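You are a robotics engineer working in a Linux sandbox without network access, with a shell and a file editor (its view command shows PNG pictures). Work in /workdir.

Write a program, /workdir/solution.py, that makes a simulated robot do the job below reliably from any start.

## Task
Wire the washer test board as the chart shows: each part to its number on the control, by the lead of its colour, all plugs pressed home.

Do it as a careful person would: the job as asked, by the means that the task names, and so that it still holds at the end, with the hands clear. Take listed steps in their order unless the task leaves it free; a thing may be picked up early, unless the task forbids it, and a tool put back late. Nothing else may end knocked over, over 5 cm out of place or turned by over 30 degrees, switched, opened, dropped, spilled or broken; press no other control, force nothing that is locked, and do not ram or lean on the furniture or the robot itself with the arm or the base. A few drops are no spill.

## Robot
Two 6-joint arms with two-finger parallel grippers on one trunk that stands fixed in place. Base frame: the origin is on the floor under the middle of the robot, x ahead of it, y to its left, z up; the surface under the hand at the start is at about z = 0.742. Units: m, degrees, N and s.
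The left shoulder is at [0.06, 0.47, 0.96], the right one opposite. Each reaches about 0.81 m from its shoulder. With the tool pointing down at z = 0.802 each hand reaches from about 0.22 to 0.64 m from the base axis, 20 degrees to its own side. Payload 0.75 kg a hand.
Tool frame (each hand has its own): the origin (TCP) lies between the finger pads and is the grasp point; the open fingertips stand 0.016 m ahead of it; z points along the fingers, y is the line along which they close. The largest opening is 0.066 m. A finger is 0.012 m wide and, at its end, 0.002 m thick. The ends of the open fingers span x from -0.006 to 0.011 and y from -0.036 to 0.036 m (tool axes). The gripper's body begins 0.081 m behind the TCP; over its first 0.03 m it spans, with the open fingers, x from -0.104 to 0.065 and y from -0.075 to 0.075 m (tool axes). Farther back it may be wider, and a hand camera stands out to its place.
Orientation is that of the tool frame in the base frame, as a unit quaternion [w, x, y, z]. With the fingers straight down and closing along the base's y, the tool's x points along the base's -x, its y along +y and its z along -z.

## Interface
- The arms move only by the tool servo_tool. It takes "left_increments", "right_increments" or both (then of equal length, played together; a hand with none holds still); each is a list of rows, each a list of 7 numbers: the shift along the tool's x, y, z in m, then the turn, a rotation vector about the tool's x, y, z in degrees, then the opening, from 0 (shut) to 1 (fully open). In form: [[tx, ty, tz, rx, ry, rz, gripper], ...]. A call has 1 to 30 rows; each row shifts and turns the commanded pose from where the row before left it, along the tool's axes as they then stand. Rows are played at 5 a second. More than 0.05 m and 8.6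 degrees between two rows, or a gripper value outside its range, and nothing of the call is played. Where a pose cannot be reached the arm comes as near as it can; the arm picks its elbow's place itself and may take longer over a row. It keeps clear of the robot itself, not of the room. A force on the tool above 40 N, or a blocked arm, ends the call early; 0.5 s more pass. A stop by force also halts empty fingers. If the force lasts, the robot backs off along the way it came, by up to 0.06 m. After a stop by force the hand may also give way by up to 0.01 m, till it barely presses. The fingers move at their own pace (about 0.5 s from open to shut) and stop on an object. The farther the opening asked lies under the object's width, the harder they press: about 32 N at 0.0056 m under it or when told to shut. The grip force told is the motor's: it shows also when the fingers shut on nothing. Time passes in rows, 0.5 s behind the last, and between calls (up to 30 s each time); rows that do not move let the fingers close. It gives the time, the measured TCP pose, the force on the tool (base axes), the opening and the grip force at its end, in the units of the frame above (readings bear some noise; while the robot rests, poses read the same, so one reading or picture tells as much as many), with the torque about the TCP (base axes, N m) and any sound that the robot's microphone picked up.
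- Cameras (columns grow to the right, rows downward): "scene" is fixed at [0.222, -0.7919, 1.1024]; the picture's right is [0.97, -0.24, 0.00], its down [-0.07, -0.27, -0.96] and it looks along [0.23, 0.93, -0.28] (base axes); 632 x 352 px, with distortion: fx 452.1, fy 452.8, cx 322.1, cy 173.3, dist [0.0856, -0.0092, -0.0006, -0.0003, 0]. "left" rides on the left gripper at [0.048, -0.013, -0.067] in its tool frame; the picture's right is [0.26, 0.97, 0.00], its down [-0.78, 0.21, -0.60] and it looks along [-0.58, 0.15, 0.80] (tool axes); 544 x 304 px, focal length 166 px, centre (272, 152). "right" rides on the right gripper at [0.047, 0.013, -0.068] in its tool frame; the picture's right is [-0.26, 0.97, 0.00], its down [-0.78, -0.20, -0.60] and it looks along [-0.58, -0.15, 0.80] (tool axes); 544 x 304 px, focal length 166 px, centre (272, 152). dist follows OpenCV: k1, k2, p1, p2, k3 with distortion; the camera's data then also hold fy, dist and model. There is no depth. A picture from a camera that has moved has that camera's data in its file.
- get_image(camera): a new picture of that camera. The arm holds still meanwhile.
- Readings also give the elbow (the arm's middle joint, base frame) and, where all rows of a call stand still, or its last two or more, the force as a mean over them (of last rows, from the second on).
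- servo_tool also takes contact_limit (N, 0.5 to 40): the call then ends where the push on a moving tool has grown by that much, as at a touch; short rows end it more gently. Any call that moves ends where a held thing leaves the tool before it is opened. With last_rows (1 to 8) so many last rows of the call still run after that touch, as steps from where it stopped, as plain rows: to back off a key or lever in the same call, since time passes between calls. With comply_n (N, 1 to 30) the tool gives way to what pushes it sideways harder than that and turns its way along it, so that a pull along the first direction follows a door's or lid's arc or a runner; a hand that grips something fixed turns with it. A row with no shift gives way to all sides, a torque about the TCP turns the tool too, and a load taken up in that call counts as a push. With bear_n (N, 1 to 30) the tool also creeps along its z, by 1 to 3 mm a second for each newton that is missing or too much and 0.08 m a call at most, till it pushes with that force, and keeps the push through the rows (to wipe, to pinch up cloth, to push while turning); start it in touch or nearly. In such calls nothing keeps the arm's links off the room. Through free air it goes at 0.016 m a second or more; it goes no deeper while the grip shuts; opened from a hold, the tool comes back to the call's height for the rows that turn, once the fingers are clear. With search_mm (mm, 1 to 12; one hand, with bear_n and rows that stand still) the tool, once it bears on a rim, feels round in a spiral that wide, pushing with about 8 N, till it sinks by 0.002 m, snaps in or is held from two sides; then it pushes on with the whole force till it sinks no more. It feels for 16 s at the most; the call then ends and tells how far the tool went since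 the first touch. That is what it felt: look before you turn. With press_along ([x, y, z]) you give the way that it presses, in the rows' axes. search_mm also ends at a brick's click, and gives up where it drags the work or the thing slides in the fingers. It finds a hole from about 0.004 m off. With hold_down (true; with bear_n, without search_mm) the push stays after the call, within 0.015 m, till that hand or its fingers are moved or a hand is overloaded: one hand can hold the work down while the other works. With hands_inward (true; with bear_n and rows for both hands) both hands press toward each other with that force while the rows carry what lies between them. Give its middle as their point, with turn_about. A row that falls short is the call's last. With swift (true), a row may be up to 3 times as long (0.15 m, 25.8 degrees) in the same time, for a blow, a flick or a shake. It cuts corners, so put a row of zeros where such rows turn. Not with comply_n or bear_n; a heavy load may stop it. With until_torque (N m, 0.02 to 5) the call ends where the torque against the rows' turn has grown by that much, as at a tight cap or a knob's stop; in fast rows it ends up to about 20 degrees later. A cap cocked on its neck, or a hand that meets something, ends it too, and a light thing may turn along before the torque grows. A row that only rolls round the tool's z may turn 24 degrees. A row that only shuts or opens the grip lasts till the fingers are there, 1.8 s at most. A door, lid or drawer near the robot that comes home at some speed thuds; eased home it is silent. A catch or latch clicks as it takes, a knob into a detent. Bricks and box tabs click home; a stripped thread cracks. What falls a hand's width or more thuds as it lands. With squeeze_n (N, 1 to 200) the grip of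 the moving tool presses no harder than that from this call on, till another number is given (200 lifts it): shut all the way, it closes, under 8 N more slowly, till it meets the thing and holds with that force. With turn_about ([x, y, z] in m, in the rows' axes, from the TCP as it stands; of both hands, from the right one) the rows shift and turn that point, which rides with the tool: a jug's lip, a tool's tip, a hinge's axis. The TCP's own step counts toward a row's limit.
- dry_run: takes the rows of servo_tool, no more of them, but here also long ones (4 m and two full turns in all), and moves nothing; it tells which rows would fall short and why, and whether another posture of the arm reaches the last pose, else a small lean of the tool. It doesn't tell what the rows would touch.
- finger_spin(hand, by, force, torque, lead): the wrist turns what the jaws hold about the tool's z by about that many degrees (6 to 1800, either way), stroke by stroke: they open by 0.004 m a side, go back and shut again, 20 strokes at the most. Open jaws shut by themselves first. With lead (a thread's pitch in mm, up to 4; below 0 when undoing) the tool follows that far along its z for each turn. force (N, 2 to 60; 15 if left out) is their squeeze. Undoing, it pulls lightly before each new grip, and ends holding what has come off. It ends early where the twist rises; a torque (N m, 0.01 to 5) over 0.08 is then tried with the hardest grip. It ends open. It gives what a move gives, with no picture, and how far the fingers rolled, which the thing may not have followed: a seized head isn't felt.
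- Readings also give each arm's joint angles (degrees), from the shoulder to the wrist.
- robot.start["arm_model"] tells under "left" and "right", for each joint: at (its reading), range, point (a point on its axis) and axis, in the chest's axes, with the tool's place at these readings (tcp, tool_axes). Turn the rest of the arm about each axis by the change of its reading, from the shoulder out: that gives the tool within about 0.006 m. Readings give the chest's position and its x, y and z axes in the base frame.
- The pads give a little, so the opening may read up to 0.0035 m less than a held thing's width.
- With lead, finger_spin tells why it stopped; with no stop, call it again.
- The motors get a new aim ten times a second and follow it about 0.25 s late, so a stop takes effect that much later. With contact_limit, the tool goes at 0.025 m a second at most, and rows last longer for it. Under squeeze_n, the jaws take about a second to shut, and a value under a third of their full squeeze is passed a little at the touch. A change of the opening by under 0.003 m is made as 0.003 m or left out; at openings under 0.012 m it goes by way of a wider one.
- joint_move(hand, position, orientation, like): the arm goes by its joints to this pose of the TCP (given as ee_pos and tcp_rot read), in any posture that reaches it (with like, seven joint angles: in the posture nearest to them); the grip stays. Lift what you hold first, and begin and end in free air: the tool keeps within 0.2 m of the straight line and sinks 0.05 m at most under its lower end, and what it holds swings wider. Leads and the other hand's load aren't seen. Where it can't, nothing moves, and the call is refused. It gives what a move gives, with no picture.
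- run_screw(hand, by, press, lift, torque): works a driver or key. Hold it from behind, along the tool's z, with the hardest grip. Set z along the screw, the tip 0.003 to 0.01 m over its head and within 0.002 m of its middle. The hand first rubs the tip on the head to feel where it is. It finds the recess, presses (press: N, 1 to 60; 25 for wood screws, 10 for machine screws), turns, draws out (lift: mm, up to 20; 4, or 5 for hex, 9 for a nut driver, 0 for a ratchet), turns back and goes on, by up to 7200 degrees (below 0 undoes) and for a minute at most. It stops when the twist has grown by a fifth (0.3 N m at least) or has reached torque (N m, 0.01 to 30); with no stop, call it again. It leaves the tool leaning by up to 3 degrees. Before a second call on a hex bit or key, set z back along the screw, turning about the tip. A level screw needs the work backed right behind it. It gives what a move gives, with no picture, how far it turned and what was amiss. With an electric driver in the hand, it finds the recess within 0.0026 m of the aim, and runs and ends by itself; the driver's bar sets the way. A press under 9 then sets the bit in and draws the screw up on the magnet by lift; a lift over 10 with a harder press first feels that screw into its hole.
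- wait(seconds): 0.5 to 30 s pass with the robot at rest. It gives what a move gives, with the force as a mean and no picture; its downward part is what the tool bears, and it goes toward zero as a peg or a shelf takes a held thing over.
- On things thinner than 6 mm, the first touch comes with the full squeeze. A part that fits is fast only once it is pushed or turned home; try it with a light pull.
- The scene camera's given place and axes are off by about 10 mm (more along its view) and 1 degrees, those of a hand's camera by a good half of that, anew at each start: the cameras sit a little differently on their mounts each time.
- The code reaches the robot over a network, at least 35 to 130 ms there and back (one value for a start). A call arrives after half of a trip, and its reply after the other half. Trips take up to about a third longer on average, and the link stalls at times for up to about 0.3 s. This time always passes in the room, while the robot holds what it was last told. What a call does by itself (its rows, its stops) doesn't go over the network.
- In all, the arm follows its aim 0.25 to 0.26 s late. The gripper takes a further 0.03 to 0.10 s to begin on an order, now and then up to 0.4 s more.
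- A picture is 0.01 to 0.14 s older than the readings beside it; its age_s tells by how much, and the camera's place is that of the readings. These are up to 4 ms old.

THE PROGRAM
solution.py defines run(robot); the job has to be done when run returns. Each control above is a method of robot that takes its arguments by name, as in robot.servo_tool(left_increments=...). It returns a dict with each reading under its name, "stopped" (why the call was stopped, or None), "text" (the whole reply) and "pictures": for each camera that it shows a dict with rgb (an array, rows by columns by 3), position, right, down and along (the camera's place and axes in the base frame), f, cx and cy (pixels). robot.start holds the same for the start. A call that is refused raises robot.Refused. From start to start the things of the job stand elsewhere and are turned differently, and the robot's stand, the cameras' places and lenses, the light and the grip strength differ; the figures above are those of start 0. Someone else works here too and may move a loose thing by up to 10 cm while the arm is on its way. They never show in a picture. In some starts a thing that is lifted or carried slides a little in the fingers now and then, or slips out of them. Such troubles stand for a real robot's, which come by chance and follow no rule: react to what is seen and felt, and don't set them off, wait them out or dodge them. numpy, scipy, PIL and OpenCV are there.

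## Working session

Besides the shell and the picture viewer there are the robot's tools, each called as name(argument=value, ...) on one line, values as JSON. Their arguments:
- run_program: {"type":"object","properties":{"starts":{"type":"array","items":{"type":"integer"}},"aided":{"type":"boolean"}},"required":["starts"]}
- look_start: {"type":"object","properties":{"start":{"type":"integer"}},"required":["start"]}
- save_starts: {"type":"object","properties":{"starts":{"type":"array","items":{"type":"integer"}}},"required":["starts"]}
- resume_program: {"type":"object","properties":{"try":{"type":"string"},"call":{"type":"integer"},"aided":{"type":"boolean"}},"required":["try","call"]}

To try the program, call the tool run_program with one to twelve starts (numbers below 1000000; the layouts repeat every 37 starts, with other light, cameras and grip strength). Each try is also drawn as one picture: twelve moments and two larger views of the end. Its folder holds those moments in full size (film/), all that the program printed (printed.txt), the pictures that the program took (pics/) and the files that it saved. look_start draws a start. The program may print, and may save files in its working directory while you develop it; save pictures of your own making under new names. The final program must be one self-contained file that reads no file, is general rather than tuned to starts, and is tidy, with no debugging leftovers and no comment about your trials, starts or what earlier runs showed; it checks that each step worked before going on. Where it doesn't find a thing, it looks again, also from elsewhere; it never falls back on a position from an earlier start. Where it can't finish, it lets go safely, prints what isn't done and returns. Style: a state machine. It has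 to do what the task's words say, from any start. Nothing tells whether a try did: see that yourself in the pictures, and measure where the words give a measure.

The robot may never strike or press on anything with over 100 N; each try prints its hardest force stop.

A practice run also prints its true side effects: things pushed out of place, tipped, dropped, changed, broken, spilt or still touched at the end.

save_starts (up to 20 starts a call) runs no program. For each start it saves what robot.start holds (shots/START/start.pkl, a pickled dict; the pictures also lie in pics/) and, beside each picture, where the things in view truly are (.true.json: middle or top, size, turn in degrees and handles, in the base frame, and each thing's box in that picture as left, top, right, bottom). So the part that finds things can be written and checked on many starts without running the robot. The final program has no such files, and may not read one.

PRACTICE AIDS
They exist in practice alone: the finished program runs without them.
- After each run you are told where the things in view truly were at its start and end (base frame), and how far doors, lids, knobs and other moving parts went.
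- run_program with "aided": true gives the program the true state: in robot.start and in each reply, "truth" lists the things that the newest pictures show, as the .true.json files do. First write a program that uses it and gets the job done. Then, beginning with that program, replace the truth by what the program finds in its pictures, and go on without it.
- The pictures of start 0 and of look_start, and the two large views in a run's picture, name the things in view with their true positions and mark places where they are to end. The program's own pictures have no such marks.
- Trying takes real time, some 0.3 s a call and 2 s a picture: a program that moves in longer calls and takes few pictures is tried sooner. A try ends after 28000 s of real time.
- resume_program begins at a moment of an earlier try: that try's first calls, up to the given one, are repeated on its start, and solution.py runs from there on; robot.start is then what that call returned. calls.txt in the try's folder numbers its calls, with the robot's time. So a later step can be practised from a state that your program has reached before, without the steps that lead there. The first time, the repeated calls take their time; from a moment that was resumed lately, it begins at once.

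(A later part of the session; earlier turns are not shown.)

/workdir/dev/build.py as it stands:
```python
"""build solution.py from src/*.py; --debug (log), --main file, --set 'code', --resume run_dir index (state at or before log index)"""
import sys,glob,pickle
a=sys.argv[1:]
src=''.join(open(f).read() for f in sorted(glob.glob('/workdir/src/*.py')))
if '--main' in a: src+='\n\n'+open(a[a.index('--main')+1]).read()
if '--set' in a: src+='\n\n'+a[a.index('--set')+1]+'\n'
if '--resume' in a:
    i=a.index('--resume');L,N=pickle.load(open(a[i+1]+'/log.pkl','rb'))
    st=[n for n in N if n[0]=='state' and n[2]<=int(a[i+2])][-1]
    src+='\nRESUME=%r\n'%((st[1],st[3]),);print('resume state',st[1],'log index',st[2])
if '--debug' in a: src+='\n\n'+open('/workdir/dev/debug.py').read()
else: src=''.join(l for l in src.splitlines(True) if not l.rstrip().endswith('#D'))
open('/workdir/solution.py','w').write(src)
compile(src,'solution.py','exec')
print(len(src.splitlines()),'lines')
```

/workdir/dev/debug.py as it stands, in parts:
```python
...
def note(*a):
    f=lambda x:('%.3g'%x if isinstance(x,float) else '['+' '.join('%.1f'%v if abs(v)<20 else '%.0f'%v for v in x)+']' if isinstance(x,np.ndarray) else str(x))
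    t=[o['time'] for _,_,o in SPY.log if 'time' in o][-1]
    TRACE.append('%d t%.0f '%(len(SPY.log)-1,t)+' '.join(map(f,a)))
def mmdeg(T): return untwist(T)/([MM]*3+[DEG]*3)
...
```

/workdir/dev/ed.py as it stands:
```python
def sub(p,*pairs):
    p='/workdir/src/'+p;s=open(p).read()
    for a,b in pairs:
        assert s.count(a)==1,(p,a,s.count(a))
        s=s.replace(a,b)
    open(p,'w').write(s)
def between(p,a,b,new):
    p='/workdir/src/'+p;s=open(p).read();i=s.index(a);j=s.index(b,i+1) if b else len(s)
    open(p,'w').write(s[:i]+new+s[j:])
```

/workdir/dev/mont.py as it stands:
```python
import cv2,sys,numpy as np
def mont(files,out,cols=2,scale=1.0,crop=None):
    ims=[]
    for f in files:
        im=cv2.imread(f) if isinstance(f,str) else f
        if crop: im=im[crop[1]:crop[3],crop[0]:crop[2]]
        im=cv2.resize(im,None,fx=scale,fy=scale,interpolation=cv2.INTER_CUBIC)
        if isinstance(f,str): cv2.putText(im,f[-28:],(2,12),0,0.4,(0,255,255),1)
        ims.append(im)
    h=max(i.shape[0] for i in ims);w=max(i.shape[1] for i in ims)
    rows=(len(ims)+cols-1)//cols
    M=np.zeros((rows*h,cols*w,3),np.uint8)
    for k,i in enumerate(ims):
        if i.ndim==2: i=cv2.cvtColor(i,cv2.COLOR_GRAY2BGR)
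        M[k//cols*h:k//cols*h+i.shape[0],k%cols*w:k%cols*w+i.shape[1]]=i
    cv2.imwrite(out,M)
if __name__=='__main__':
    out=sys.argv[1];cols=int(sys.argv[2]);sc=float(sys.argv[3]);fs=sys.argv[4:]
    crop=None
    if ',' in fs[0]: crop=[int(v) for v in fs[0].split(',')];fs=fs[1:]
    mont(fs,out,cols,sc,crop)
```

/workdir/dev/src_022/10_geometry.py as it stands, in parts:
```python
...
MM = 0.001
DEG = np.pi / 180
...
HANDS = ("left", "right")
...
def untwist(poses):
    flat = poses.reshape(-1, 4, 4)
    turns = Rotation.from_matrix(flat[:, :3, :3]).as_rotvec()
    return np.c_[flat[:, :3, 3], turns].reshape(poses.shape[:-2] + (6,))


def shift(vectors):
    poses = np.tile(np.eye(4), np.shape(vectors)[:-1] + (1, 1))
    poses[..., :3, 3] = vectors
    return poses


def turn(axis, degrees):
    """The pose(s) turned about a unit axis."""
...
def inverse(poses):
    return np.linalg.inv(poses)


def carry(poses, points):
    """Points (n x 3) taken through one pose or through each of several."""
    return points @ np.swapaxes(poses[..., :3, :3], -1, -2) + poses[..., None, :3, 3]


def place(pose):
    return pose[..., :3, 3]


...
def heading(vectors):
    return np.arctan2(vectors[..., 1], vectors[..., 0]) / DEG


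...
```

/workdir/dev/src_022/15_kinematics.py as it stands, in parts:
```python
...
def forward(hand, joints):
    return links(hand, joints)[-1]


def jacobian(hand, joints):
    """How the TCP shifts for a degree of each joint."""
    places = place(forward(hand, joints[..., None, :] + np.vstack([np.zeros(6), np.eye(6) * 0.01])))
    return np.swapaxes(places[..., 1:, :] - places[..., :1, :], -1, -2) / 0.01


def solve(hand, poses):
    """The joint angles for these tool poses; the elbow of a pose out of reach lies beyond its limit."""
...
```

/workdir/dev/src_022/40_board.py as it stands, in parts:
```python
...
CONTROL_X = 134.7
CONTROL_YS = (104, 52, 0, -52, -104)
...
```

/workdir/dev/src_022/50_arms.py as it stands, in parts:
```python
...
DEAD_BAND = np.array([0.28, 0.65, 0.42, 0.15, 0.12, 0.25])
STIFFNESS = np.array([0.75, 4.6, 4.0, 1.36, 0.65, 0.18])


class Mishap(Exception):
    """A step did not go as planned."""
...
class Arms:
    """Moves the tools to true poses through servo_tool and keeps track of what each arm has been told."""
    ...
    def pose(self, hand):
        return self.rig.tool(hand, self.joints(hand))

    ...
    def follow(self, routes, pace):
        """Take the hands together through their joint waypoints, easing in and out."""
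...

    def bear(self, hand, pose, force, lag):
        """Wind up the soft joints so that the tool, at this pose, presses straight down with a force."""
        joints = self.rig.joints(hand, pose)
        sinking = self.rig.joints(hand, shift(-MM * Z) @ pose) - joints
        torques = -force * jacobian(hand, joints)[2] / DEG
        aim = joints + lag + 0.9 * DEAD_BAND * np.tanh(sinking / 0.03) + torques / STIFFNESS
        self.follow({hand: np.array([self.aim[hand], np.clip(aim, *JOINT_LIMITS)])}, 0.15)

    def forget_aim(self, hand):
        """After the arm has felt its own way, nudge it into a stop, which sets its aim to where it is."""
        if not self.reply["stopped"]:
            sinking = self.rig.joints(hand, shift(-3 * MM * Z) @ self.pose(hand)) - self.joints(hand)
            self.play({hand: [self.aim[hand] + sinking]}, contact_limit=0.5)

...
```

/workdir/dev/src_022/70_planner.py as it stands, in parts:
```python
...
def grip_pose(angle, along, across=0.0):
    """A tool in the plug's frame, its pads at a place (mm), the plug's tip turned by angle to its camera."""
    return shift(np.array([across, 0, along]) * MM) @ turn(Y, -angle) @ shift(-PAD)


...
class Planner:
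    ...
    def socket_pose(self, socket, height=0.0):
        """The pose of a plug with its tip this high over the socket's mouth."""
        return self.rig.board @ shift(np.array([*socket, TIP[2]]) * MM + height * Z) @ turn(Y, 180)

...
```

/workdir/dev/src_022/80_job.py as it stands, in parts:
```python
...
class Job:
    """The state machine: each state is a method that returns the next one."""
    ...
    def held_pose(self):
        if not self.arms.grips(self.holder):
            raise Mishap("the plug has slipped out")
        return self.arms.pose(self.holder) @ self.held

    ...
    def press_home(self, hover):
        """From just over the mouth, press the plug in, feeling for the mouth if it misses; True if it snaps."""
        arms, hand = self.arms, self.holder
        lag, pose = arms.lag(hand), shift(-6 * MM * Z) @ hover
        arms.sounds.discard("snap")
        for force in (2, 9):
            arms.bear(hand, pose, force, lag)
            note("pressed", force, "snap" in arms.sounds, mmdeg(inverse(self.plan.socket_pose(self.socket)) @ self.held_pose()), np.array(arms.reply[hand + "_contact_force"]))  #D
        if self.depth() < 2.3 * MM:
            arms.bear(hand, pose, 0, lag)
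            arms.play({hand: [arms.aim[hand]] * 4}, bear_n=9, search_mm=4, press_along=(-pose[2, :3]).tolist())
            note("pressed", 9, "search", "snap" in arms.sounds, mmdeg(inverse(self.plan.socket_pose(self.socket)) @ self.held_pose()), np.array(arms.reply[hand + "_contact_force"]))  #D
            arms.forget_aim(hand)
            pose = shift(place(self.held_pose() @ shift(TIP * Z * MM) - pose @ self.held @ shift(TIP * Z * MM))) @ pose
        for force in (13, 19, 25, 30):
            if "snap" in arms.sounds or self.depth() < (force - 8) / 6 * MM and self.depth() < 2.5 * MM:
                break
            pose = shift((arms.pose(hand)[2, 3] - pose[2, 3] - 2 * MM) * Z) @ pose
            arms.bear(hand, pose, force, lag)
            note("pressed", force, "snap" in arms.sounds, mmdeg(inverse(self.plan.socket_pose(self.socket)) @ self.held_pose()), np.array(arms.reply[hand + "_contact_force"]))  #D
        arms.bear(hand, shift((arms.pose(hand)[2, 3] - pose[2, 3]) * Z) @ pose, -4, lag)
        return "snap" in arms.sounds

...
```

View /workdir/view/a.png

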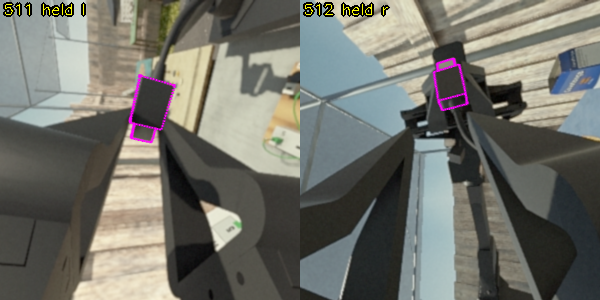

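```bash
cd /workdir && python3 - <<'EOF'
exec(open('/workdir/dev/load.py').read())
B=pickle.load(open('dev/boards.pkl','rb'))
A=np.arange(25,76,2.5);R=[]
for s,b in B.items():
    w=[]
    for y in CONTROL_YS:
        P=b@shift(np.array([CONTROL_X,y,16])*MM)@turn(Y,180)
        def best(yaws):
            q=np.array([solve(h,P@turn(Z,t)@grip_pose(A,-4)) for h in HANDS for t in yaws]).reshape(-1,6);q=q[q[:,2]>16] if (q[:,2]>16).any() else q;i=q[:,1].argmin();return q[i,1]
        w.append((best([0]),best([-34,34])))
    w=np.array(w);R.append((w[:,0].max(),s,b[0,3],heading(b[:,0]),np.sort(w[:,0])[::-1][:3].round().tolist(),w[:,1].max()))
for r in sorted(R)[::-1][:16]: print('%d x%.3f yaw%.0f %s diag %.0f'%r[1:])
L,N=pickle.load(open(f'/workdir/runs/022_start2/log.pkl','rb'))
for i in range(510,522):
    o=L[i][2]
    if 'time' in o: print(i,np.round(np.array(o['right_ee_pos'])*1000),np.round(np.array(o['left_ee_pos'])*1000),np.round(o['right_contact_force']),np.round(o['left_contact_force']))
EOF
```

```text
35 x0.436 yaw-0 [66.0, 56.0, 56.0] diag 54
1 x0.459 yaw8 [66.0, 62.0, 58.0] diag 57
6 x0.452 yaw-4 [66.0, 62.0, 57.0] diag 55
33 x0.434 yaw5 [65.0, 55.0, 54.0] diag 51
20 x0.454 yaw1 [64.0, 61.0, 55.0] diag 53
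22 x0.441 yaw5 [64.0, 59.0, 50.0] diag 54
27 x0.444 yaw-7 [63.0, 60.0, 51.0] diag 54
16 x0.428 yaw3 [63.0, 54.0, 53.0] diag 50
21 x0.445 yaw-8 [62.0, 60.0, 55.0] diag 54
17 x0.413 yaw-8 [62.0, 57.0, 52.0] diag 50
8 x0.427 yaw1 [62.0, 52.0, 52.0] diag 49
18 x0.432 yaw8 [61.0, 60.0, 54.0] diag 54
12 x0.444 yaw4 [60.0, 59.0, 51.0] diag 50
3 x0.389 yaw-2 [59.0, 51.0, 51.0] diag 49
36 x0.384 yaw2 [59.0, 50.0, 43.0] diag 48
29 x0.390 yaw11 [59.0, 51.0, 49.0] diag 46
510 [ 300.   75. 1230.] [ 363.   94. 1216.] [-2. -7. -2.] [ 0. -0.  2.]
513 [ 330.   91. 1232.] [ 371.  100. 1217.] [ -4. -12.  -4.] [2. 3. 2.]
514 [ 338.   96. 1232.] [ 379.  106. 1216.] [ -8. -14.  -2.] [6. 5. 2.]
515 [ 341.   98. 1231.] [ 382.  108. 1215.] [ -8. -13.  -2.] [5. 6. 2.]
516 [ 342.   97. 1230.] [ 383.  108. 1214.] [-7. -8. -2.] [7. 3. 1.]
517 [ 342.   97. 1230.] [ 383.  108. 1213.] [-5. -2.  2.] [6. 4. 2.]
518 [ 342.   97. 1230.] [ 383.  108. 1213.] [-7. -1.  2.] [7. 4. 1.]
519 [ 342.   97. 1230.] [ 384.  107. 1213.] [-7. -3.  0.] [6. 2. 1.]
520 [ 343.   98. 1225.] [ 384.  107. 1216.] [-6. -1. -0.] [6. 5. 4.]
521 [ 343.   97. 1228.] [ 384.  108. 1211.] [-6. -2.  1.] [7. 4. 0.]
```

```bash
cd /workdir && python3 - <<'EOF'
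exec(open('dev/ed.py').read())
between('50_arms.py','    def bear(self','    def forget_aim','''    def bear(self, hand, pose, force, lag, wiggles=0):
        """Wind up the soft joints till the tool, at this pose, presses straight down; then wiggle the wrist."""
        joints = self.rig.joints(hand, pose)
        sinking = self.rig.joints(hand, shift(-MM * Z) @ pose) - joints
        unloaded = joints + lag + 0.9 * DEAD_BAND * np.tanh(sinking / 0.03)
        winding = -jacobian(hand, joints)[2] / DEG / STIFFNESS
        aim = unloaded + winding * min(force, max(0, SHOULDER_STOP - unloaded[1]) / winding[1])
        swings = [(0, 0, 0, np.cos(phase), np.sin(phase), 0) for phase in np.arange(wiggles) * 150 * DEG]
        route = np.array([self.aim[hand], aim, *(aim + WIGGLE * np.array(swing) / STIFFNESS for swing in swings), aim])
        route[1:, 1] = np.minimum(route[1:, 1], SHOULDER_STOP)
        self.follow({hand: route}, 0.15)

''')
sub('50_arms.py',('''0.65, 0.18])
''','''0.65, 0.18])
SHOULDER_STOP = 67.8
WIGGLE = 0.8
'''))
sub('80_job.py',("            arms.bear(hand, pose, force, lag)\n            note(\"pressed\", force, \"snap\" in arms.sounds, mmdeg(inverse(self.plan.socket_pose(self.socket)) @ self.held_pose()), np.array(arms.reply[hand + \"_contact_force\"]))  #D\n        arms.bear(hand, shift(","            arms.bear(hand, pose, force, lag, 5)\n            note(\"pressed\", force, \"snap\" in arms.sounds, mmdeg(inverse(self.plan.socket_pose(self.socket)) @ self.held_pose()), np.array(arms.reply[hand + \"_contact_force\"]))  #D\n        arms.bear(hand, shift("))
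EOF
cat > /tmp/set.py <<'EOF'
Job.choose=Job.meet=Job.recover=lambda s:None
Job.report=lambda s:None
_ins=Job.insert
def insert(s):
    h=s.holder;a=s.arms.aim[h]
    for q in (66,67,67.5,68,68.5,69,70,71):
        b=a.copy();b[1]=q
        r=s.arms.robot.dry_run(**{h+'_increments':[(untwist(inverse(forward(h,a))@forward(h,b))/[1,1,1,DEG,DEG,DEG]).tolist()+[0.]]})
        note('dry',q,r['text'][:150])
    return _ins(s)
Job.insert=insert
EOF
python3 dev/build.py --debug --main /tmp/set.py --resume runs/022_start6 251
```

```text
resume state insert log index 248
1456 lines
```

resume_program(try="022_start6", call=248, aided=true)

```text
start 6: the program ran to its end; ended at 411 s after 20 calls; force stops 0; side effects: none; picture: runs/023_start6/film.png
truly, at the start (base frame, m): yellow lead middle [0.657, 0.336, 0.735]; yellow plug middle [0.623, 0.236, 0.738], turned 174.0 degrees; yellow plug middle [0.671, 0.231, 0.738], turned 174.0 degrees; red lead middle [0.314, -0.378, 0.735]; red plug middle [0.334, -0.274, 0.738], turned -24.0 degrees; red plug middle [0.377, -0.293, 0.738], turned -24.0 degrees; blue lead middle [0.514, 0.386, 0.735]; blue plug middle [0.464, 0.292, 0.738], turned 165.0 degrees; blue plug middle [0.511, 0.28, 0.738], turned 165.0 degrees; green lead middle [0.539, -0.375, 0.735]; green plug middle [0.566, -0.272, 0.738], turned -28.0 degrees; green plug middle [0.608, -0.295, 0.738], turned -28.0 degrees; black lead middle [0.493, 0.31, 0.74]; black plug middle [0.477, 0.208, 0.738], turned -177.0 degrees; black plug middle [0.525, 0.21, 0.738], turned -177.0 degrees
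truly, at the end (base frame, m): yellow lead middle [0.557, 0.109, 0.825]; yellow plug middle [0.459, 0.119, 0.79], turned 86.0 degrees; yellow plug middle [0.586, 0.018, 0.79], turned -94.0 degrees; red lead middle [0.314, -0.378, 0.735]; red plug middle [0.334, -0.274, 0.738], turned -24.0 degrees; red plug middle [0.377, -0.293, 0.738], turned -24.0 degrees; blue plug middle [0.464, 0.292, 0.738], turned 165.0 degrees; blue plug middle [0.511, 0.28, 0.738], turned 165.0 degrees; green lead middle [0.54, -0.114, 0.814]; green plug middle [0.442, -0.096, 0.79], turned 86.0 degrees; green plug middle [0.573, -0.138, 0.79], turned 85.0 degrees; black lead middle [0.493, 0.31, 0.74]; black plug middle [0.525, 0.21, 0.738], turned -177.0 degrees; wiring chart middle [0.836, 0.064, 0.865], turned -84.0 degrees
real 19 s, cpu 0 s, pics 2
```

```bash
cd /workdir && cut -c1-170 runs/023_start6/trace.txt
```

```text
1 t394 dry 66 every row is in reach
2 t394 dry 67 every row is in reach
3 t394 dry 67.5 every row is in reach
4 t394 dry 68 every row is in reach
5 t394 dry 68.5 every row is in reach
6 t394 dry 69 every row is in reach
7 t394 dry 70 every row is in reach
8 t394 dry 71 every row is in reach
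9 t394 held left 0.761 90.5 [7.1 11.8] 47.1 moved [-0.1 -0.3] -0.0791
13 t397 hover [0.2 0.4 -1.4 0.1 0.1 -0.1] [50 63 46 -47 45 75]
14 t398 pressed 2 False [-0.1 1.1 0.6 -0.3 -0.1 -0.3] [-7.3 8.4 6.2]
15 t400 pressed 9 False [-0.1 0.0 2.4 -0.4 -0.1 -0.3] [-4.5 6.4 8.4]
16 t403 pressed 13 False [0.2 -0.2 4.4 -0.5 -0.3 -0.0] [0.8 -0.5 11.7]
17 t406 pressed 19 True [0.2 -0.2 8.7 -0.4 -0.3 -0.2] [5.2 -7.5 14.6]
```

```bash
cd /workdir && python3 - <<'EOF'
import pickle
for s in (1,8):
  L,N=pickle.load(open(f'/workdir/runs/022_start{s}/log.pkl','rb'));print([(n[2]) for n in N if n[0]=='state' and n[1]=='carry'])
EOF
cat > /tmp/set.py <<'EOF'
Job.choose=Job.meet=Job.recover=Job.insert=lambda s:None
Job.report=lambda s:None
_pl=Arms.play
def play(s,paths,**o):
    n=len(next(iter(paths.values())))
    for k in range(0,n,7):
        _pl(s,{h:p[k:k+7] for h,p in paths.items()},**o)
        r=s.robot.get_image(camera='scene');h=next(iter(paths))
        note('at',place(inverse(s.rig.board)@s.pose(h))/MM,*[carry(inverse(s.rig.board),np.array([t['centre']]))[0]/MM for t in r['truth'] if t['name']=='black plug'])
    return True
Arms.play=play
EOF
python3 dev/build.py --debug --main /tmp/set.py --resume runs/022_start1 409
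```

```text
[87, 138, 201, 250, 304, 367, 409, 908]
[83, 141, 232, 287, 360, 404, 456, 499, 548, 586, 632]
resume state carry log index 409
1456 lines
```

resume_program(try="022_start1", call=409, aided=true)

```text
start 1: the program ran to its end; ended at 641 s after 18 calls; force stops 0; side effects: black lead b is still touched; black lead is still touched; picture: runs/024_start1/film.png
truly, at the start (base frame, m): yellow lead middle [0.626, 0.43, 0.736]; yellow plug middle [0.578, 0.335, 0.739], turned 166.0 degrees; yellow plug middle [0.625, 0.324, 0.739], turned 166.0 degrees; red lead middle [0.43, -0.321, 0.736]; red plug middle [0.426, -0.216, 0.739], turned -11.0 degrees; red plug middle [0.473, -0.225, 0.739], turned -11.0 degrees; blue lead middle [0.4, 0.426, 0.736]; blue plug middle [0.356, 0.33, 0.739], turned 169.0 degrees; blue plug middle [0.403, 0.32, 0.739], turned 169.0 degrees; green lead middle [0.56, -0.347, 0.736]; green plug middle [0.549, -0.241, 0.739], turned -7.0 degrees; green plug middle [0.597, -0.248, 0.739], turned -7.0 degrees; black lead middle [0.487, 0.439, 0.736]; black plug middle [0.471, 0.334, 0.739], turned -176.0 degrees; black plug middle [0.519, 0.338, 0.739], turned -176.0 degrees
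truly, at the end (base frame, m): yellow lead middle [0.545, 0.174, 0.83]; yellow plug middle [0.451, 0.186, 0.791], turned 95.0 degrees; yellow plug middle [0.593, 0.108, 0.79], turned 96.0 degrees; red lead middle [0.551, 0.089, 0.825]; red plug middle [0.458, 0.114, 0.791], turned -83.0 degrees; red plug middle [0.588, 0.16, 0.79], turned 96.0 degrees; blue lead middle [0.4, 0.426, 0.736]; blue plug middle [0.356, 0.33, 0.739], turned 169.0 degrees; blue plug middle [0.403, 0.32, 0.739], turned 169.0 degrees; green lead middle [0.56, -0.069, 0.794]; green plug middle [0.472, -0.029, 0.791], turned 96.0 degrees; green plug middle [0.609, -0.048, 0.79], turned -86.0 degrees; black lead middle [0.497, -0.077, 0.792]; black plug middle [0.602, -0.149, 0.744], turned 95.0 degrees; black plug middle [0.482, -0.099, 0.829], turned -84.0 degrees; wiring chart middle [0.805, 0.026, 0.866], turned -80.0 degrees
real 47 s, cpu 0 s, pics 9
```

```bash
cd /workdir && cut -c1-170 runs/024_start1/trace.txt; python3 dev/mont.py view/a.png 3 0.8 $(ls runs/024_start1/pics/*scene.png | tail -9)
```

```text
2 t626 at [-98 8.0 509] [-171 56 182] [-80 8.9 510]
4 t628 at [-55 -118 463] [-144 -12.8 172] [-39 -121 457]
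6 t630 at [-16.5 -242 412] [-92 -107 149] [-7.0 -247 401]
8 t632 at [14.8 -351 375] [-28 -212 126] [19.4 -353 361]
10 t633 at [16.4 -356 372] [-5.9 -246 110] [21 -358 358]
12 t635 at [21 -355 212] [38 -291 -24] [24 -357 197]
14 t637 at [5.9 -260 117] [119 -195 -33] [8.6 -262 102]
16 t640 at [0.3 -142 75] [119 -205 -33] [4.5 -143 61]
18 t640 at [0.1 -142 67] [119 -205 -33] [4.5 -143 52]
```

View /workdir/view/a.png

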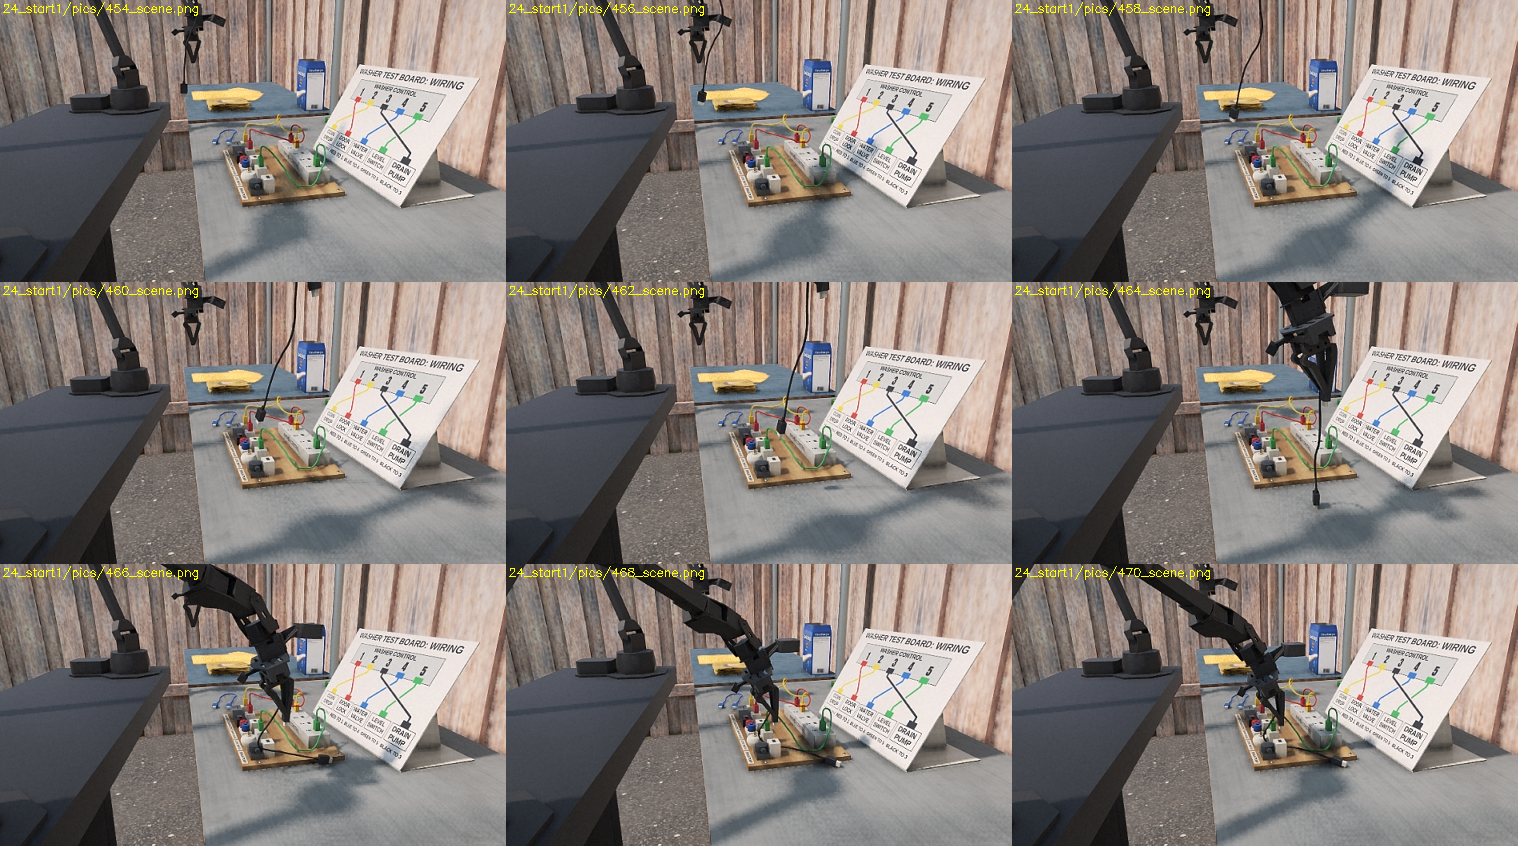

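```bash
cd /workdir && ls && ls dev src && wc -l src/* && cat src/80_job.py
```

```text
dev
pics
runs
shots
solution.py
src
start0
view
dev:
ba.py
boards.pkl
boards0.pkl
bot0.py
bot1.py
bot2.py
build.py
calib1.pkl
calib1.py
calib2.py
calib3.py
calib4.py
calib5.py
debug.py
ed.py
exp.py
findset.py
finger_ba.py
fric.py
fric2.py
grid.py
held0.pkl
held3.pkl
heldset.py
ins.py
kin.py
lay.py
lib0.py
load.py
m_collect.py
m_collect2.py
mkfind.py
mont.py
ortho.py
plot.py
presses.py
shots.py
src_020
src_022
stats.py
stiff.py
t_dims.py
t_find.py
t_find2.py
t_held.py
t_held2.py
t_ortho.py
t_plan.py
t_plugs.py
tr.py

src:
10_geometry.py
15_kinematics.py
20_edges.py
30_camera.py
40_board.py
45_rig.py
50_arms.py
60_plugs.py
70_planner.py
80_job.py
   93 src/10_geometry.py
   67 src/15_kinematics.py
  139 src/20_edges.py
   89 src/30_camera.py
   81 src/40_board.py
   55 src/45_rig.py
  144 src/50_arms.py
  148 src/60_plugs.py
  151 src/70_planner.py
  430 src/80_job.py
 1397 total


# ---------------------------------------------------------------- the job

# The chart: the parts from left to right, each with its lead's colour and its number on the control.
CHART = (("coin drop", "yellow", 2), ("door lock", "red", 1), ("water valve", "blue", 4),
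         ("level switch", "green", 5), ("drain pump", "black", 3))
SOCKETS = {colour: ((0, y), (CONTROL_X, CONTROL_YS[number - 1])) for y, (_, colour, number) in zip(PART_YS, CHART)}
ORDER = ("green", "yellow", "red", "black", "blue")
OPEN = 0.032
SLACK = 0.2
SURE, POSSIBLE = 0.62, 0.48


def rank(socket):
    """Of a lead's two sockets the outer one comes first, so that the other end can lie beside the board."""
    return 0.3 * socket[0] - abs(socket[1])


class Job:
    """The state machine: each state is a method that returns the next one."""

    def __init__(self, robot):
        self.rig, self.seated = Rig(), set()
        self.arms = Arms(robot, self.rig)
        self.plan = Planner(self.arms, self.seated)
        self.loose = {colour: [] for colour in SOCKETS}
        self.tries = {socket: 0 for pair in SOCKETS.values() for socket in pair}
        self.views, self.turns, self.misses, self.passes = [], [], [], 0
        self.colour = self.socket = self.inserter = None
        self.plug = self.anchor = self.holder = self.held = None

    # Moving about

    def on_board(self, x, y, z):
        return carry(self.rig.board, np.array([[x, y, z]]) * MM)[0]

    def rest_pose(self, hand):
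        return tool_pose([0.3, 0.38 * SIDE[hand], 1.02])

    def go(self, goals, pace=1.0):
        """Travel to poses, rising first and sinking last where they lie low."""
        routes = {}
        for hand, goal in goals.items():
            ends = (self.arms.pose(hand), goal)
            level = 0.785 + min(0.13, 0.02 + 0.5 * apart(*ends)[0])
            routes[hand] = [self.plan.ease(hand, shift((level - end[2, 3]) * Z) @ end)
                            for end in ends if end[2, 3] < level - 0.02] + [goal]
        self.arms.move(routes, pace)

    def rest(self, *hands):
        goals = {hand: self.rest_pose(hand) for hand in hands}
        goals = {hand: pose for hand, pose in goals.items() if apart(self.arms.pose(hand), pose)[0] > 0.05}
        if goals:
            self.go(goals)

    # Looking

    def look_from(self, hand, wish):
        self.go({hand: self.plan.ease(hand, wish)})
        return self.arms.look(hand)

    def scan(self, spot):
        """Three views onto a spot, by the nearer hand."""
        hand = "left" if spot[1] > 0 else "right"
        self.rest(OTHER[hand])
        self.arms.opening[hand] = FULL_GAP
        return [self.look_from(hand, backed(tool_pose(spot, -70 * SIDE[hand], tilt) @ turn(X, lean), 0.17))
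                for tilt, lean in ((0, 15), (20, 0), (0, -15))]

    def first_sight(self, hand):
        """Find where the camera sits on this hand, and with it the board."""
        arms, rig, views = self.arms, self.rig, [self.arms.look(hand)]
        told = inverse(forward(hand, views[0].joints)) @ views[0].told_pose
        for x, y in ((0.3, 0.2), (0.37, 0.05), (0.42, -0.05), (0.32, 0), (0.42, 0.14), (0.34, -0.1)):
            arms.move({hand: tool_pose([x, y * SIDE[hand], 1.03])})
            views.append(arms.look(hand))
            if len(views) > 2:
                rig.mount[hand], share = fit_mount(views, told)
                view = arms.look(hand)
                seen = share > 0.6 and rig.learn(view, find_board(view))
                note("mount", hand, share, seen)  #D
                if seen:
                    return
                del rig.mount[hand]
        raise Mishap("the board was not found")

    def loose_plugs(self, views, colour):
        """The poses of the loose plugs of this colour that the views show best, and how sure that is."""
        found = [locate_plug(views_of(views, place(guess)) or views, colour, guess)
                 for guess in plug_guesses(views, colour, self.rig.board, self.plan.likely)]
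        if not found:
            return [], 0
        poses, sureness = (np.array(part) for part in zip(*found))
        sureness -= 0.3 * (1 - self.plan.likely(place(poses)))
        sureness -= 0.04 * sum(norm(place(poses) - miss) < 0.015 for miss in self.misses)
        note("seen", colour, *[np.r_[place(inverse(self.rig.board) @ p) / MM, s * 100] for p, s in zip(poses, sureness)])  #D
        plugs = []
        for index in np.argsort(-sureness)[:(sureness > sureness.max() - 0.08).sum()]:
            if all(norm(place(poses[index] - other)) > 0.016 for other in plugs):
                plugs.append(poses[index])
        return plugs[:2 - len(self.seated.intersection(SOCKETS[colour]))], sureness.max()

    # Holding

    def held_pose(self):
        if not self.arms.grips(self.holder):
            raise Mishap("the plug has slipped out")
        return self.arms.pose(self.holder) @ self.held

    def measure_held(self, hands):
        """Look at the held plug with these hands' cameras and correct its pose in the grip."""
        self.held_pose()
        views = [self.arms.look(hand) for hand in hands]
        expected = squared_up(self.held, self.arms.gap(self.holder))
        held, fit = fit_held(views, self.arms.pose(self.holder), expected)
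        note("held", *hands, fit.share, fit.met, place(held)[::2] / MM, grip_angle(held), "moved", (place(held) - place(self.held))[::2] / MM, grip_angle(held) - grip_angle(self.held))  #D
        shot("held", views, self.arms.pose(self.holder) @ held)  #D
        if fit.share > 0.3:
            self.held = squared_up(held, self.arms.gap(self.holder))
        return views

    def shut_on(self, hand, plug):
        """Shut a hand on a plug at this pose; False if what it met is too thin or too thick for one."""
        held = inverse(self.arms.pose(hand)) @ plug
        self.arms.grip(hand, 0)
        note("shut", hand, self.arms.gap(hand) / MM, place(held) / MM, grip_angle(held))  #D
        if not self.arms.grips(hand) or self.arms.gap(hand) > 18.5 * MM:
            return False
        self.holder, self.held = hand, squared_up(held, self.arms.gap(hand))
        return True

    def let_go(self, hand, distance=0.05):
        self.arms.grip(hand, OPEN)
        if hand == self.holder:
            self.holder = None
        self.arms.move({hand: backed(self.arms.pose(hand), distance)}, 0.6)

    def ready(self):
        """Whether the plug is held so that it can be pressed home: by its rear, and at a good angle."""
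        pads = carry(inverse(self.held), PAD[None])[0] / MM
        effort = self.plan.effort(self.holder, self.plan.socket_pose(self.socket) @ inverse(self.held))
        return (self.arms.gap(self.holder) > 14 * MM and norm(pads[:2]) < 5.5 and pads[2] < 4
                and 5 < grip_angle(self.held) < 70 and effort < 20)

    def free_spot(self, distance):
        """A place on the table this far outward of the lead's outer socket, clear of the other leads' plugs."""
        x, y = min(SOCKETS[self.colour], key=rank)
        others = [plug for colour, plugs in self.loose.items() if colour != self.colour for plug in plugs]
        spots = [self.on_board(ahead, np.sign(y) * max(240, abs(y) + distance), TABLE_Z)
                 for ahead in range(0, 140, 20)]
        return max(spots, key=lambda spot: min([0.1] + [norm(spot - other) for other in others])
                   - 0.3 * norm(spot - self.on_board(30 + x / 2, y, 0)))

    # Plugging in

    def depth(self):
        """How far the held plug's tip lies below the socket's mouth, unless it is beside it."""
        miss = place(inverse(self.plan.socket_pose(self.socket)) @ self.held_pose())
        return miss[2] if norm(miss[:2]) < 7 * MM else 0

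    def press_home(self, hover):
        """From just over the mouth, press the plug in, feeling for the mouth if it misses; True if it snaps."""
        arms, hand = self.arms, self.holder
        lag, pose = arms.lag(hand), shift(-6 * MM * Z) @ hover
        arms.sounds.discard("snap")
        for force in (2, 9):
            arms.bear(hand, pose, force, lag)
            note("pressed", force, "snap" in arms.sounds, mmdeg(inverse(self.plan.socket_pose(self.socket)) @ self.held_pose()), np.array(arms.reply[hand + "_contact_force"]))  #D
        if self.depth() < 2.3 * MM:
            arms.bear(hand, pose, 0, lag)
            arms.play({hand: [arms.aim[hand]] * 4}, bear_n=9, search_mm=4, press_along=(-pose[2, :3]).tolist())
            note("pressed", 9, "search", "snap" in arms.sounds, mmdeg(inverse(self.plan.socket_pose(self.socket)) @ self.held_pose()), np.array(arms.reply[hand + "_contact_force"]))  #D
            arms.forget_aim(hand)
            pose = shift(place(self.held_pose() @ shift(TIP * Z * MM) - pose @ self.held @ shift(TIP * Z * MM))) @ pose
        for force in (13, 19, 25, 30):
            if "snap" in arms.sounds or self.depth() < (force - 8) / 6 * MM and self.depth() < 2.5 * MM:
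                break
            pose = shift((arms.pose(hand)[2, 3] - pose[2, 3] - 2 * MM) * Z) @ pose
            arms.bear(hand, pose, force, lag, 5)
            note("pressed", force, "snap" in arms.sounds, mmdeg(inverse(self.plan.socket_pose(self.socket)) @ self.held_pose()), np.array(arms.reply[hand + "_contact_force"]))  #D
        arms.bear(hand, shift((arms.pose(hand)[2, 3] - pose[2, 3]) * Z) @ pose, -4, lag)
        return "snap" in arms.sounds

    # States

    def survey(self):
        """Calibrate the cameras and the arms on the board, and note where the leads lie."""
        arms, rig, views = self.arms, self.rig, []
        arms.opening = {hand: FULL_GAP for hand in HANDS}
        arms.move({hand: self.rest_pose(hand) for hand in HANDS})
        for hand, side in SIDE.items():
            self.first_sight(hand)
            for x, y, z, yaw, tilt, roll in ((30, 100, 160, 30, -5, 0), (0, 60, 130, -15, 25, 0),
                                             (70, 80, 170, -70, 0, 0), (-20, 120, 250, -80, 70, 100),
                                             (60, 200, 250, -110, 60, 140), (130, 230, 150, -80, 5, 0),
                                             (30, 260, 140, -95, 0, 0), (-50, 230, 150, -60, 0, 0)):
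                wish = tool_pose(np.array([x, y * side, z]) * MM, yaw * side, tilt) @ turn(Z, -roll * side)
                views.append(self.look_from(hand, rig.board @ wish))
                rig.learn(views[-1], doubt=4)
            note("survey", hand, len(rig.sightings[hand]))  #D
            self.rest(hand)
        for view in views:
            view.pose = rig.tool(view.hand, view.joints) @ rig.mount[view.hand]
        for colour in SOCKETS:
            self.loose[colour] = [place(plug) for plug in self.loose_plugs(views, colour)[0]]
        return self.choose

    def choose(self):
        """Take up the next empty socket, of each lead the outer one first."""
        if "pop" in self.arms.sounds:
            return self.inspect
        for most in (3, 6):
            for colour in ORDER:
                for socket in sorted(SOCKETS[colour], key=rank):
                    if socket not in self.seated and self.tries[socket] < most:
                        self.tries[socket] += 1
                        self.colour, self.socket = colour, socket
                        self.inserter, self.passes = self.plan.insertion(socket)[0], 0
                        note("=====", colour, socket, self.inserter)  #D
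                        return self.find
        return self.inspect if self.socket else self.finish

    def find(self):
        """Look for the lead's loose plugs, first where they were last seen, and choose one."""
        spots = [self.on_board(x, y, TABLE_Z) for x, y in lattice((-30, 140), (-290, -90, 90, 290))]
        if self.loose[self.colour]:
            last = np.mean(self.loose[self.colour], 0)
            spots = sorted([last, *spots], key=lambda spot: norm(spot - last))
        finds = []
        while spots and len(finds) < 12:
            spot = spots.pop(0)
            views = self.scan(spot)
            plugs, sureness = self.loose_plugs(views, self.colour)
            finds.append((sureness, spot, plugs, views))
            if sureness > SURE and min(norm(place(plug) - spot) for plug in plugs) < 0.08:
                break
            if sureness > POSSIBLE and all(norm(place(plugs[0]) - find[1]) > 0.035 for find in finds):
                spots.insert(0, place(plugs[0]))
        sureness, _, plugs, self.views = max(finds, key=lambda find: find[0])
        if sureness < POSSIBLE:
            return self.choose
        plugs.sort(key=lambda plug: self.plan.pick(plug, self.stations())[0])
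        self.plug, self.loose[self.colour] = plugs[0], [place(plug) for plug in plugs]
        goal = place(self.plan.socket_pose(self.socket))
        anchors = [self.on_board(*socket, 30) for socket in self.seated.intersection(SOCKETS[self.colour])]
        anchors += [other for other in self.loose[self.colour][1:] if norm(other - goal) < SLACK]
        self.anchor = anchors[0] if anchors else None
        return self.pick

    def stations(self):
        return {self.inserter: Planner.REAR, OTHER[self.inserter]: Planner.FRONT}

    def pick(self):
        """Close in on the plug, looking on the way, and take it up."""
        arms, plug = self.arms, self.plug
        cost, hand, pose = self.plan.pick(plug, self.stations())
        self.misses.append(place(plug))
        self.rest(OTHER[hand])
        arms.opening[hand] = 0.045
        for distance in (0.07, 0.025):
            if cost > UNREACHABLE:
                return self.choose
            if distance > 0.05:
                self.go({hand: backed(pose, distance)})
            else:
                arms.move({hand: backed(pose, distance)}, 0.6)
            self.views = [arms.look(hand), *self.views[:3]]
            plug, sureness = locate_plug(self.views, self.colour, plug)
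            shot("pick", self.views[:1], plug)  #D
            cost, hand, pose = self.plan.pick(plug, {hand: self.stations()[hand]}, pose)
            note("pick", hand, sureness, cost, place(inverse(self.rig.board) @ plug) / MM, plug[2, :3] / DEG, mmdeg(inverse(plug) @ pose)[3:])  #D
            if sureness < POSSIBLE:
                return self.choose
        arms.opening[hand] = (2 * np.abs(pose[:3, 1] @ plug[:3, :3]) @ BODY + 9) * MM
        arms.move({hand: backed(pose, 0.012)}, 0.4)
        arms.move({hand: pose}, 0.3)
        arms.settle(hand, pose, pose[:3, 1])
        if not self.shut_on(hand, plug):
            self.let_go(hand)
            return self.choose
        arms.move({hand: backed(pose, 0.06)}, 0.5)
        self.measure_held([hand])
        self.misses.pop()
        return self.meet

    def meet(self):
        """Bring the plug to where the hands can pass it on till the inserter has it by its rear, tip forward."""
        arms, hand = self.arms, self.holder
        lifted = np.array([0.4, 0.12 * SIDE[hand], self.rig.board[2, 3] + 0.48])
        anchor, reach = (lifted, 0.06) if self.anchor is None else (self.anchor, SLACK)
        cost, plug, turns = self.plan.handover(hand, self.held, self.socket, anchor, reach, self.passes)
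        self.passes += 1
        if cost > UNREACHABLE or self.passes > 4:
            note("no handover")  #D
            return self.put_down
        note("meet", cost, place(inverse(self.rig.board) @ plug) / MM, plug[2, :3], norm(place(plug) - anchor), *[self.rig.joints(h, plug @ g) for h, g in [(self.holder, inverse(self.held))] + turns])  #D
        self.plug, self.turns = plug, list(turns)
        pose = plug @ inverse(self.held)
        rise = shift(max(0, pose[2, 3] - arms.pose(hand)[2, 3]) * 0.7 * Z) @ arms.pose(hand)
        arms.move({hand: [self.plan.ease(hand, rise, angle=30), pose]}, 0.8)
        return self.hand_over

    def hand_over(self):
        """The free hand takes the plug; where it shuts on the other's fingers, it tries farther from them."""
        arms, giver = self.arms, self.holder
        hand, grip = self.turns.pop(0)

        def goal(spacing=0.0):
            plug = self.held_pose()
            plug = plug @ turn(Z, 0 if plug[:3, 0] @ self.plug[:3, 0] > 0 else 180)
            return plug @ shift(-np.sign(grip[2, 2]) * spacing * Z) @ grip

        arms.opening[hand] = OPEN
        distance, angle = apart(arms.pose(hand), goal())
        route = [backed(goal(), 0.03)]
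        if distance > 0.12 or angle > 70:
            route = [backed(arms.pose(hand), 0.04)] * int(distance < 0.12) + [backed(goal(), 0.09)] + route
        arms.move({hand: route})
        self.measure_held(HANDS)
        for spacing in np.array([0, 2, 4]) * MM:
            arms.move({hand: goal(spacing)}, 0.3)
            arms.settle(hand, goal(spacing), goal()[:3, 1])
            if self.shut_on(hand, self.held_pose()):
                break
            arms.grip(hand, OPEN)
        else:
            raise Mishap("the other hand got no hold of the plug")
        self.let_go(giver)
        if self.turns:
            return self.hand_over
        self.measure_held(HANDS)
        arms.move({giver: [backed(arms.pose(giver), 0.05), self.rest_pose(giver)]})
        return self.carry if self.ready() else self.meet

    def carry(self):
        """Bring the plug over its socket, laying a hanging end of the lead down beside the board."""
        hand = self.holder
        hover = self.plan.socket_pose(self.socket, 0.03) @ inverse(self.held)
        route = [shift(0.07 * Z) @ hover]
        if self.anchor is None:
            spot = self.free_spot(210)
            self.anchor = self.free_spot(170)
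            self.arms.move({hand: [self.plan.ease(hand, shift(0.08 * Z) @ self.arms.pose(hand)),
                                   self.plan.ease(hand, put(hover, spot + 0.42 * Z), 0.02, 40)]}, 0.6)
            route = [put(hover, spot + 0.16 * Z)] + route
        self.loose[self.colour] = [self.anchor]
        self.arms.move({hand: [*(self.plan.ease(hand, pose, 0.02, 25) for pose in route), hover]}, 0.6)
        return self.insert

    def insert(self):
        """Line the plug's tip up with the socket's mouth and press it home."""
        arms, hand = self.arms, self.holder
        for _ in range(4):
            view, = self.measure_held([hand])
            if not self.ready():
                break
            self.rig.learn(view)
            for height in (0.012, 0.003):
                pose = self.plan.socket_pose(self.socket, height) @ inverse(self.held)
                arms.move({hand: pose}, 0.3)
            arms.settle(hand, pose, Z)
            shot("hover", [arms.look(hand)], arms.pose(hand) @ self.held)  #D
            note("hover", mmdeg(inverse(self.plan.socket_pose(self.socket)) @ arms.pose(hand) @ self.held), arms.joints(hand))  #D
            if self.press_home(pose):
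                self.seated.add(self.socket)
                self.let_go(hand)
                return self.choose
            shot("pressed", [arms.look(hand)], arms.pose(hand) @ self.held)  #D
            arms.move({hand: shift(0.025 * Z) @ pose}, 0.3)
        return self.meet

    def inspect(self):
        """Look over the board for sockets that have lost their plugs."""
        self.arms.sounds.discard("pop")
        self.socket = None
        for y in (70, -70):
            for view in self.scan(self.on_board(60, y, 0)):
                board, _ = fit_board(view, inverse(view.pose) @ self.rig.board, 2)
                self.seated -= {socket for socket in self.seated if is_empty(view, board, socket)}
        note("inspected", len(self.seated))  #D
        return self.choose

    def recover(self):
        """After a mishap: clear the empty hands away, then go on with the held plug or look for it again."""
        if self.holder and not self.arms.grips(self.holder):
            fallen = place(self.arms.pose(self.holder)) * [1, 1, 0] + self.on_board(0, 0, TABLE_Z) * Z
            self.holder, self.loose[self.colour] = None, [fallen]
        for hand in HANDS:
            if hand != self.holder and apart(self.arms.pose(hand), self.rest_pose(hand))[0] > 0.05:
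                self.let_go(hand, 0.08)
                self.rest(hand)
        return self.meet if self.holder else self.choose if self.colour else self.survey

    def put_down(self):
        """Lay the held plug on the table, to begin with it anew."""
        hand, spot = self.holder, self.free_spot(120)
        self.rest(OTHER[hand])
        self.go({hand: self.plan.ease(hand, tool_pose(spot + 0.045 * Z), 0.003, 30)}, 0.6)
        self.let_go(hand)
        self.loose[self.colour] = [spot]
        return self.choose

    def finish(self):
        """End with both hands empty and clear of the work."""
        if self.holder:
            self.put_down()
        self.rest(*HANDS)

    def report(self):
        for part, colour, number in CHART:
            for socket, name in zip(SOCKETS[colour], (f"the {part}", f"control {number}")):
                if socket not in self.seated:
                    print(f"Not done: the {colour} lead is not plugged into {name}.")


def run(robot):
    job = Job(robot)
    state, mishaps = job.survey, 0
    state = resume(job, robot) or state  #D
    while state:
        snap(job, state.__name__)  #D
        try:
            state = state()
        except (Mishap, robot.Refused) as mishap:
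            print(f"In {state.__name__}: {mishap}")
            note("MISHAP", state.__name__, mishap)  #D
            mishaps += 1
            state = job.recover if mishaps < 20 else job.finish if mishaps < 24 else None
    job.report()
```

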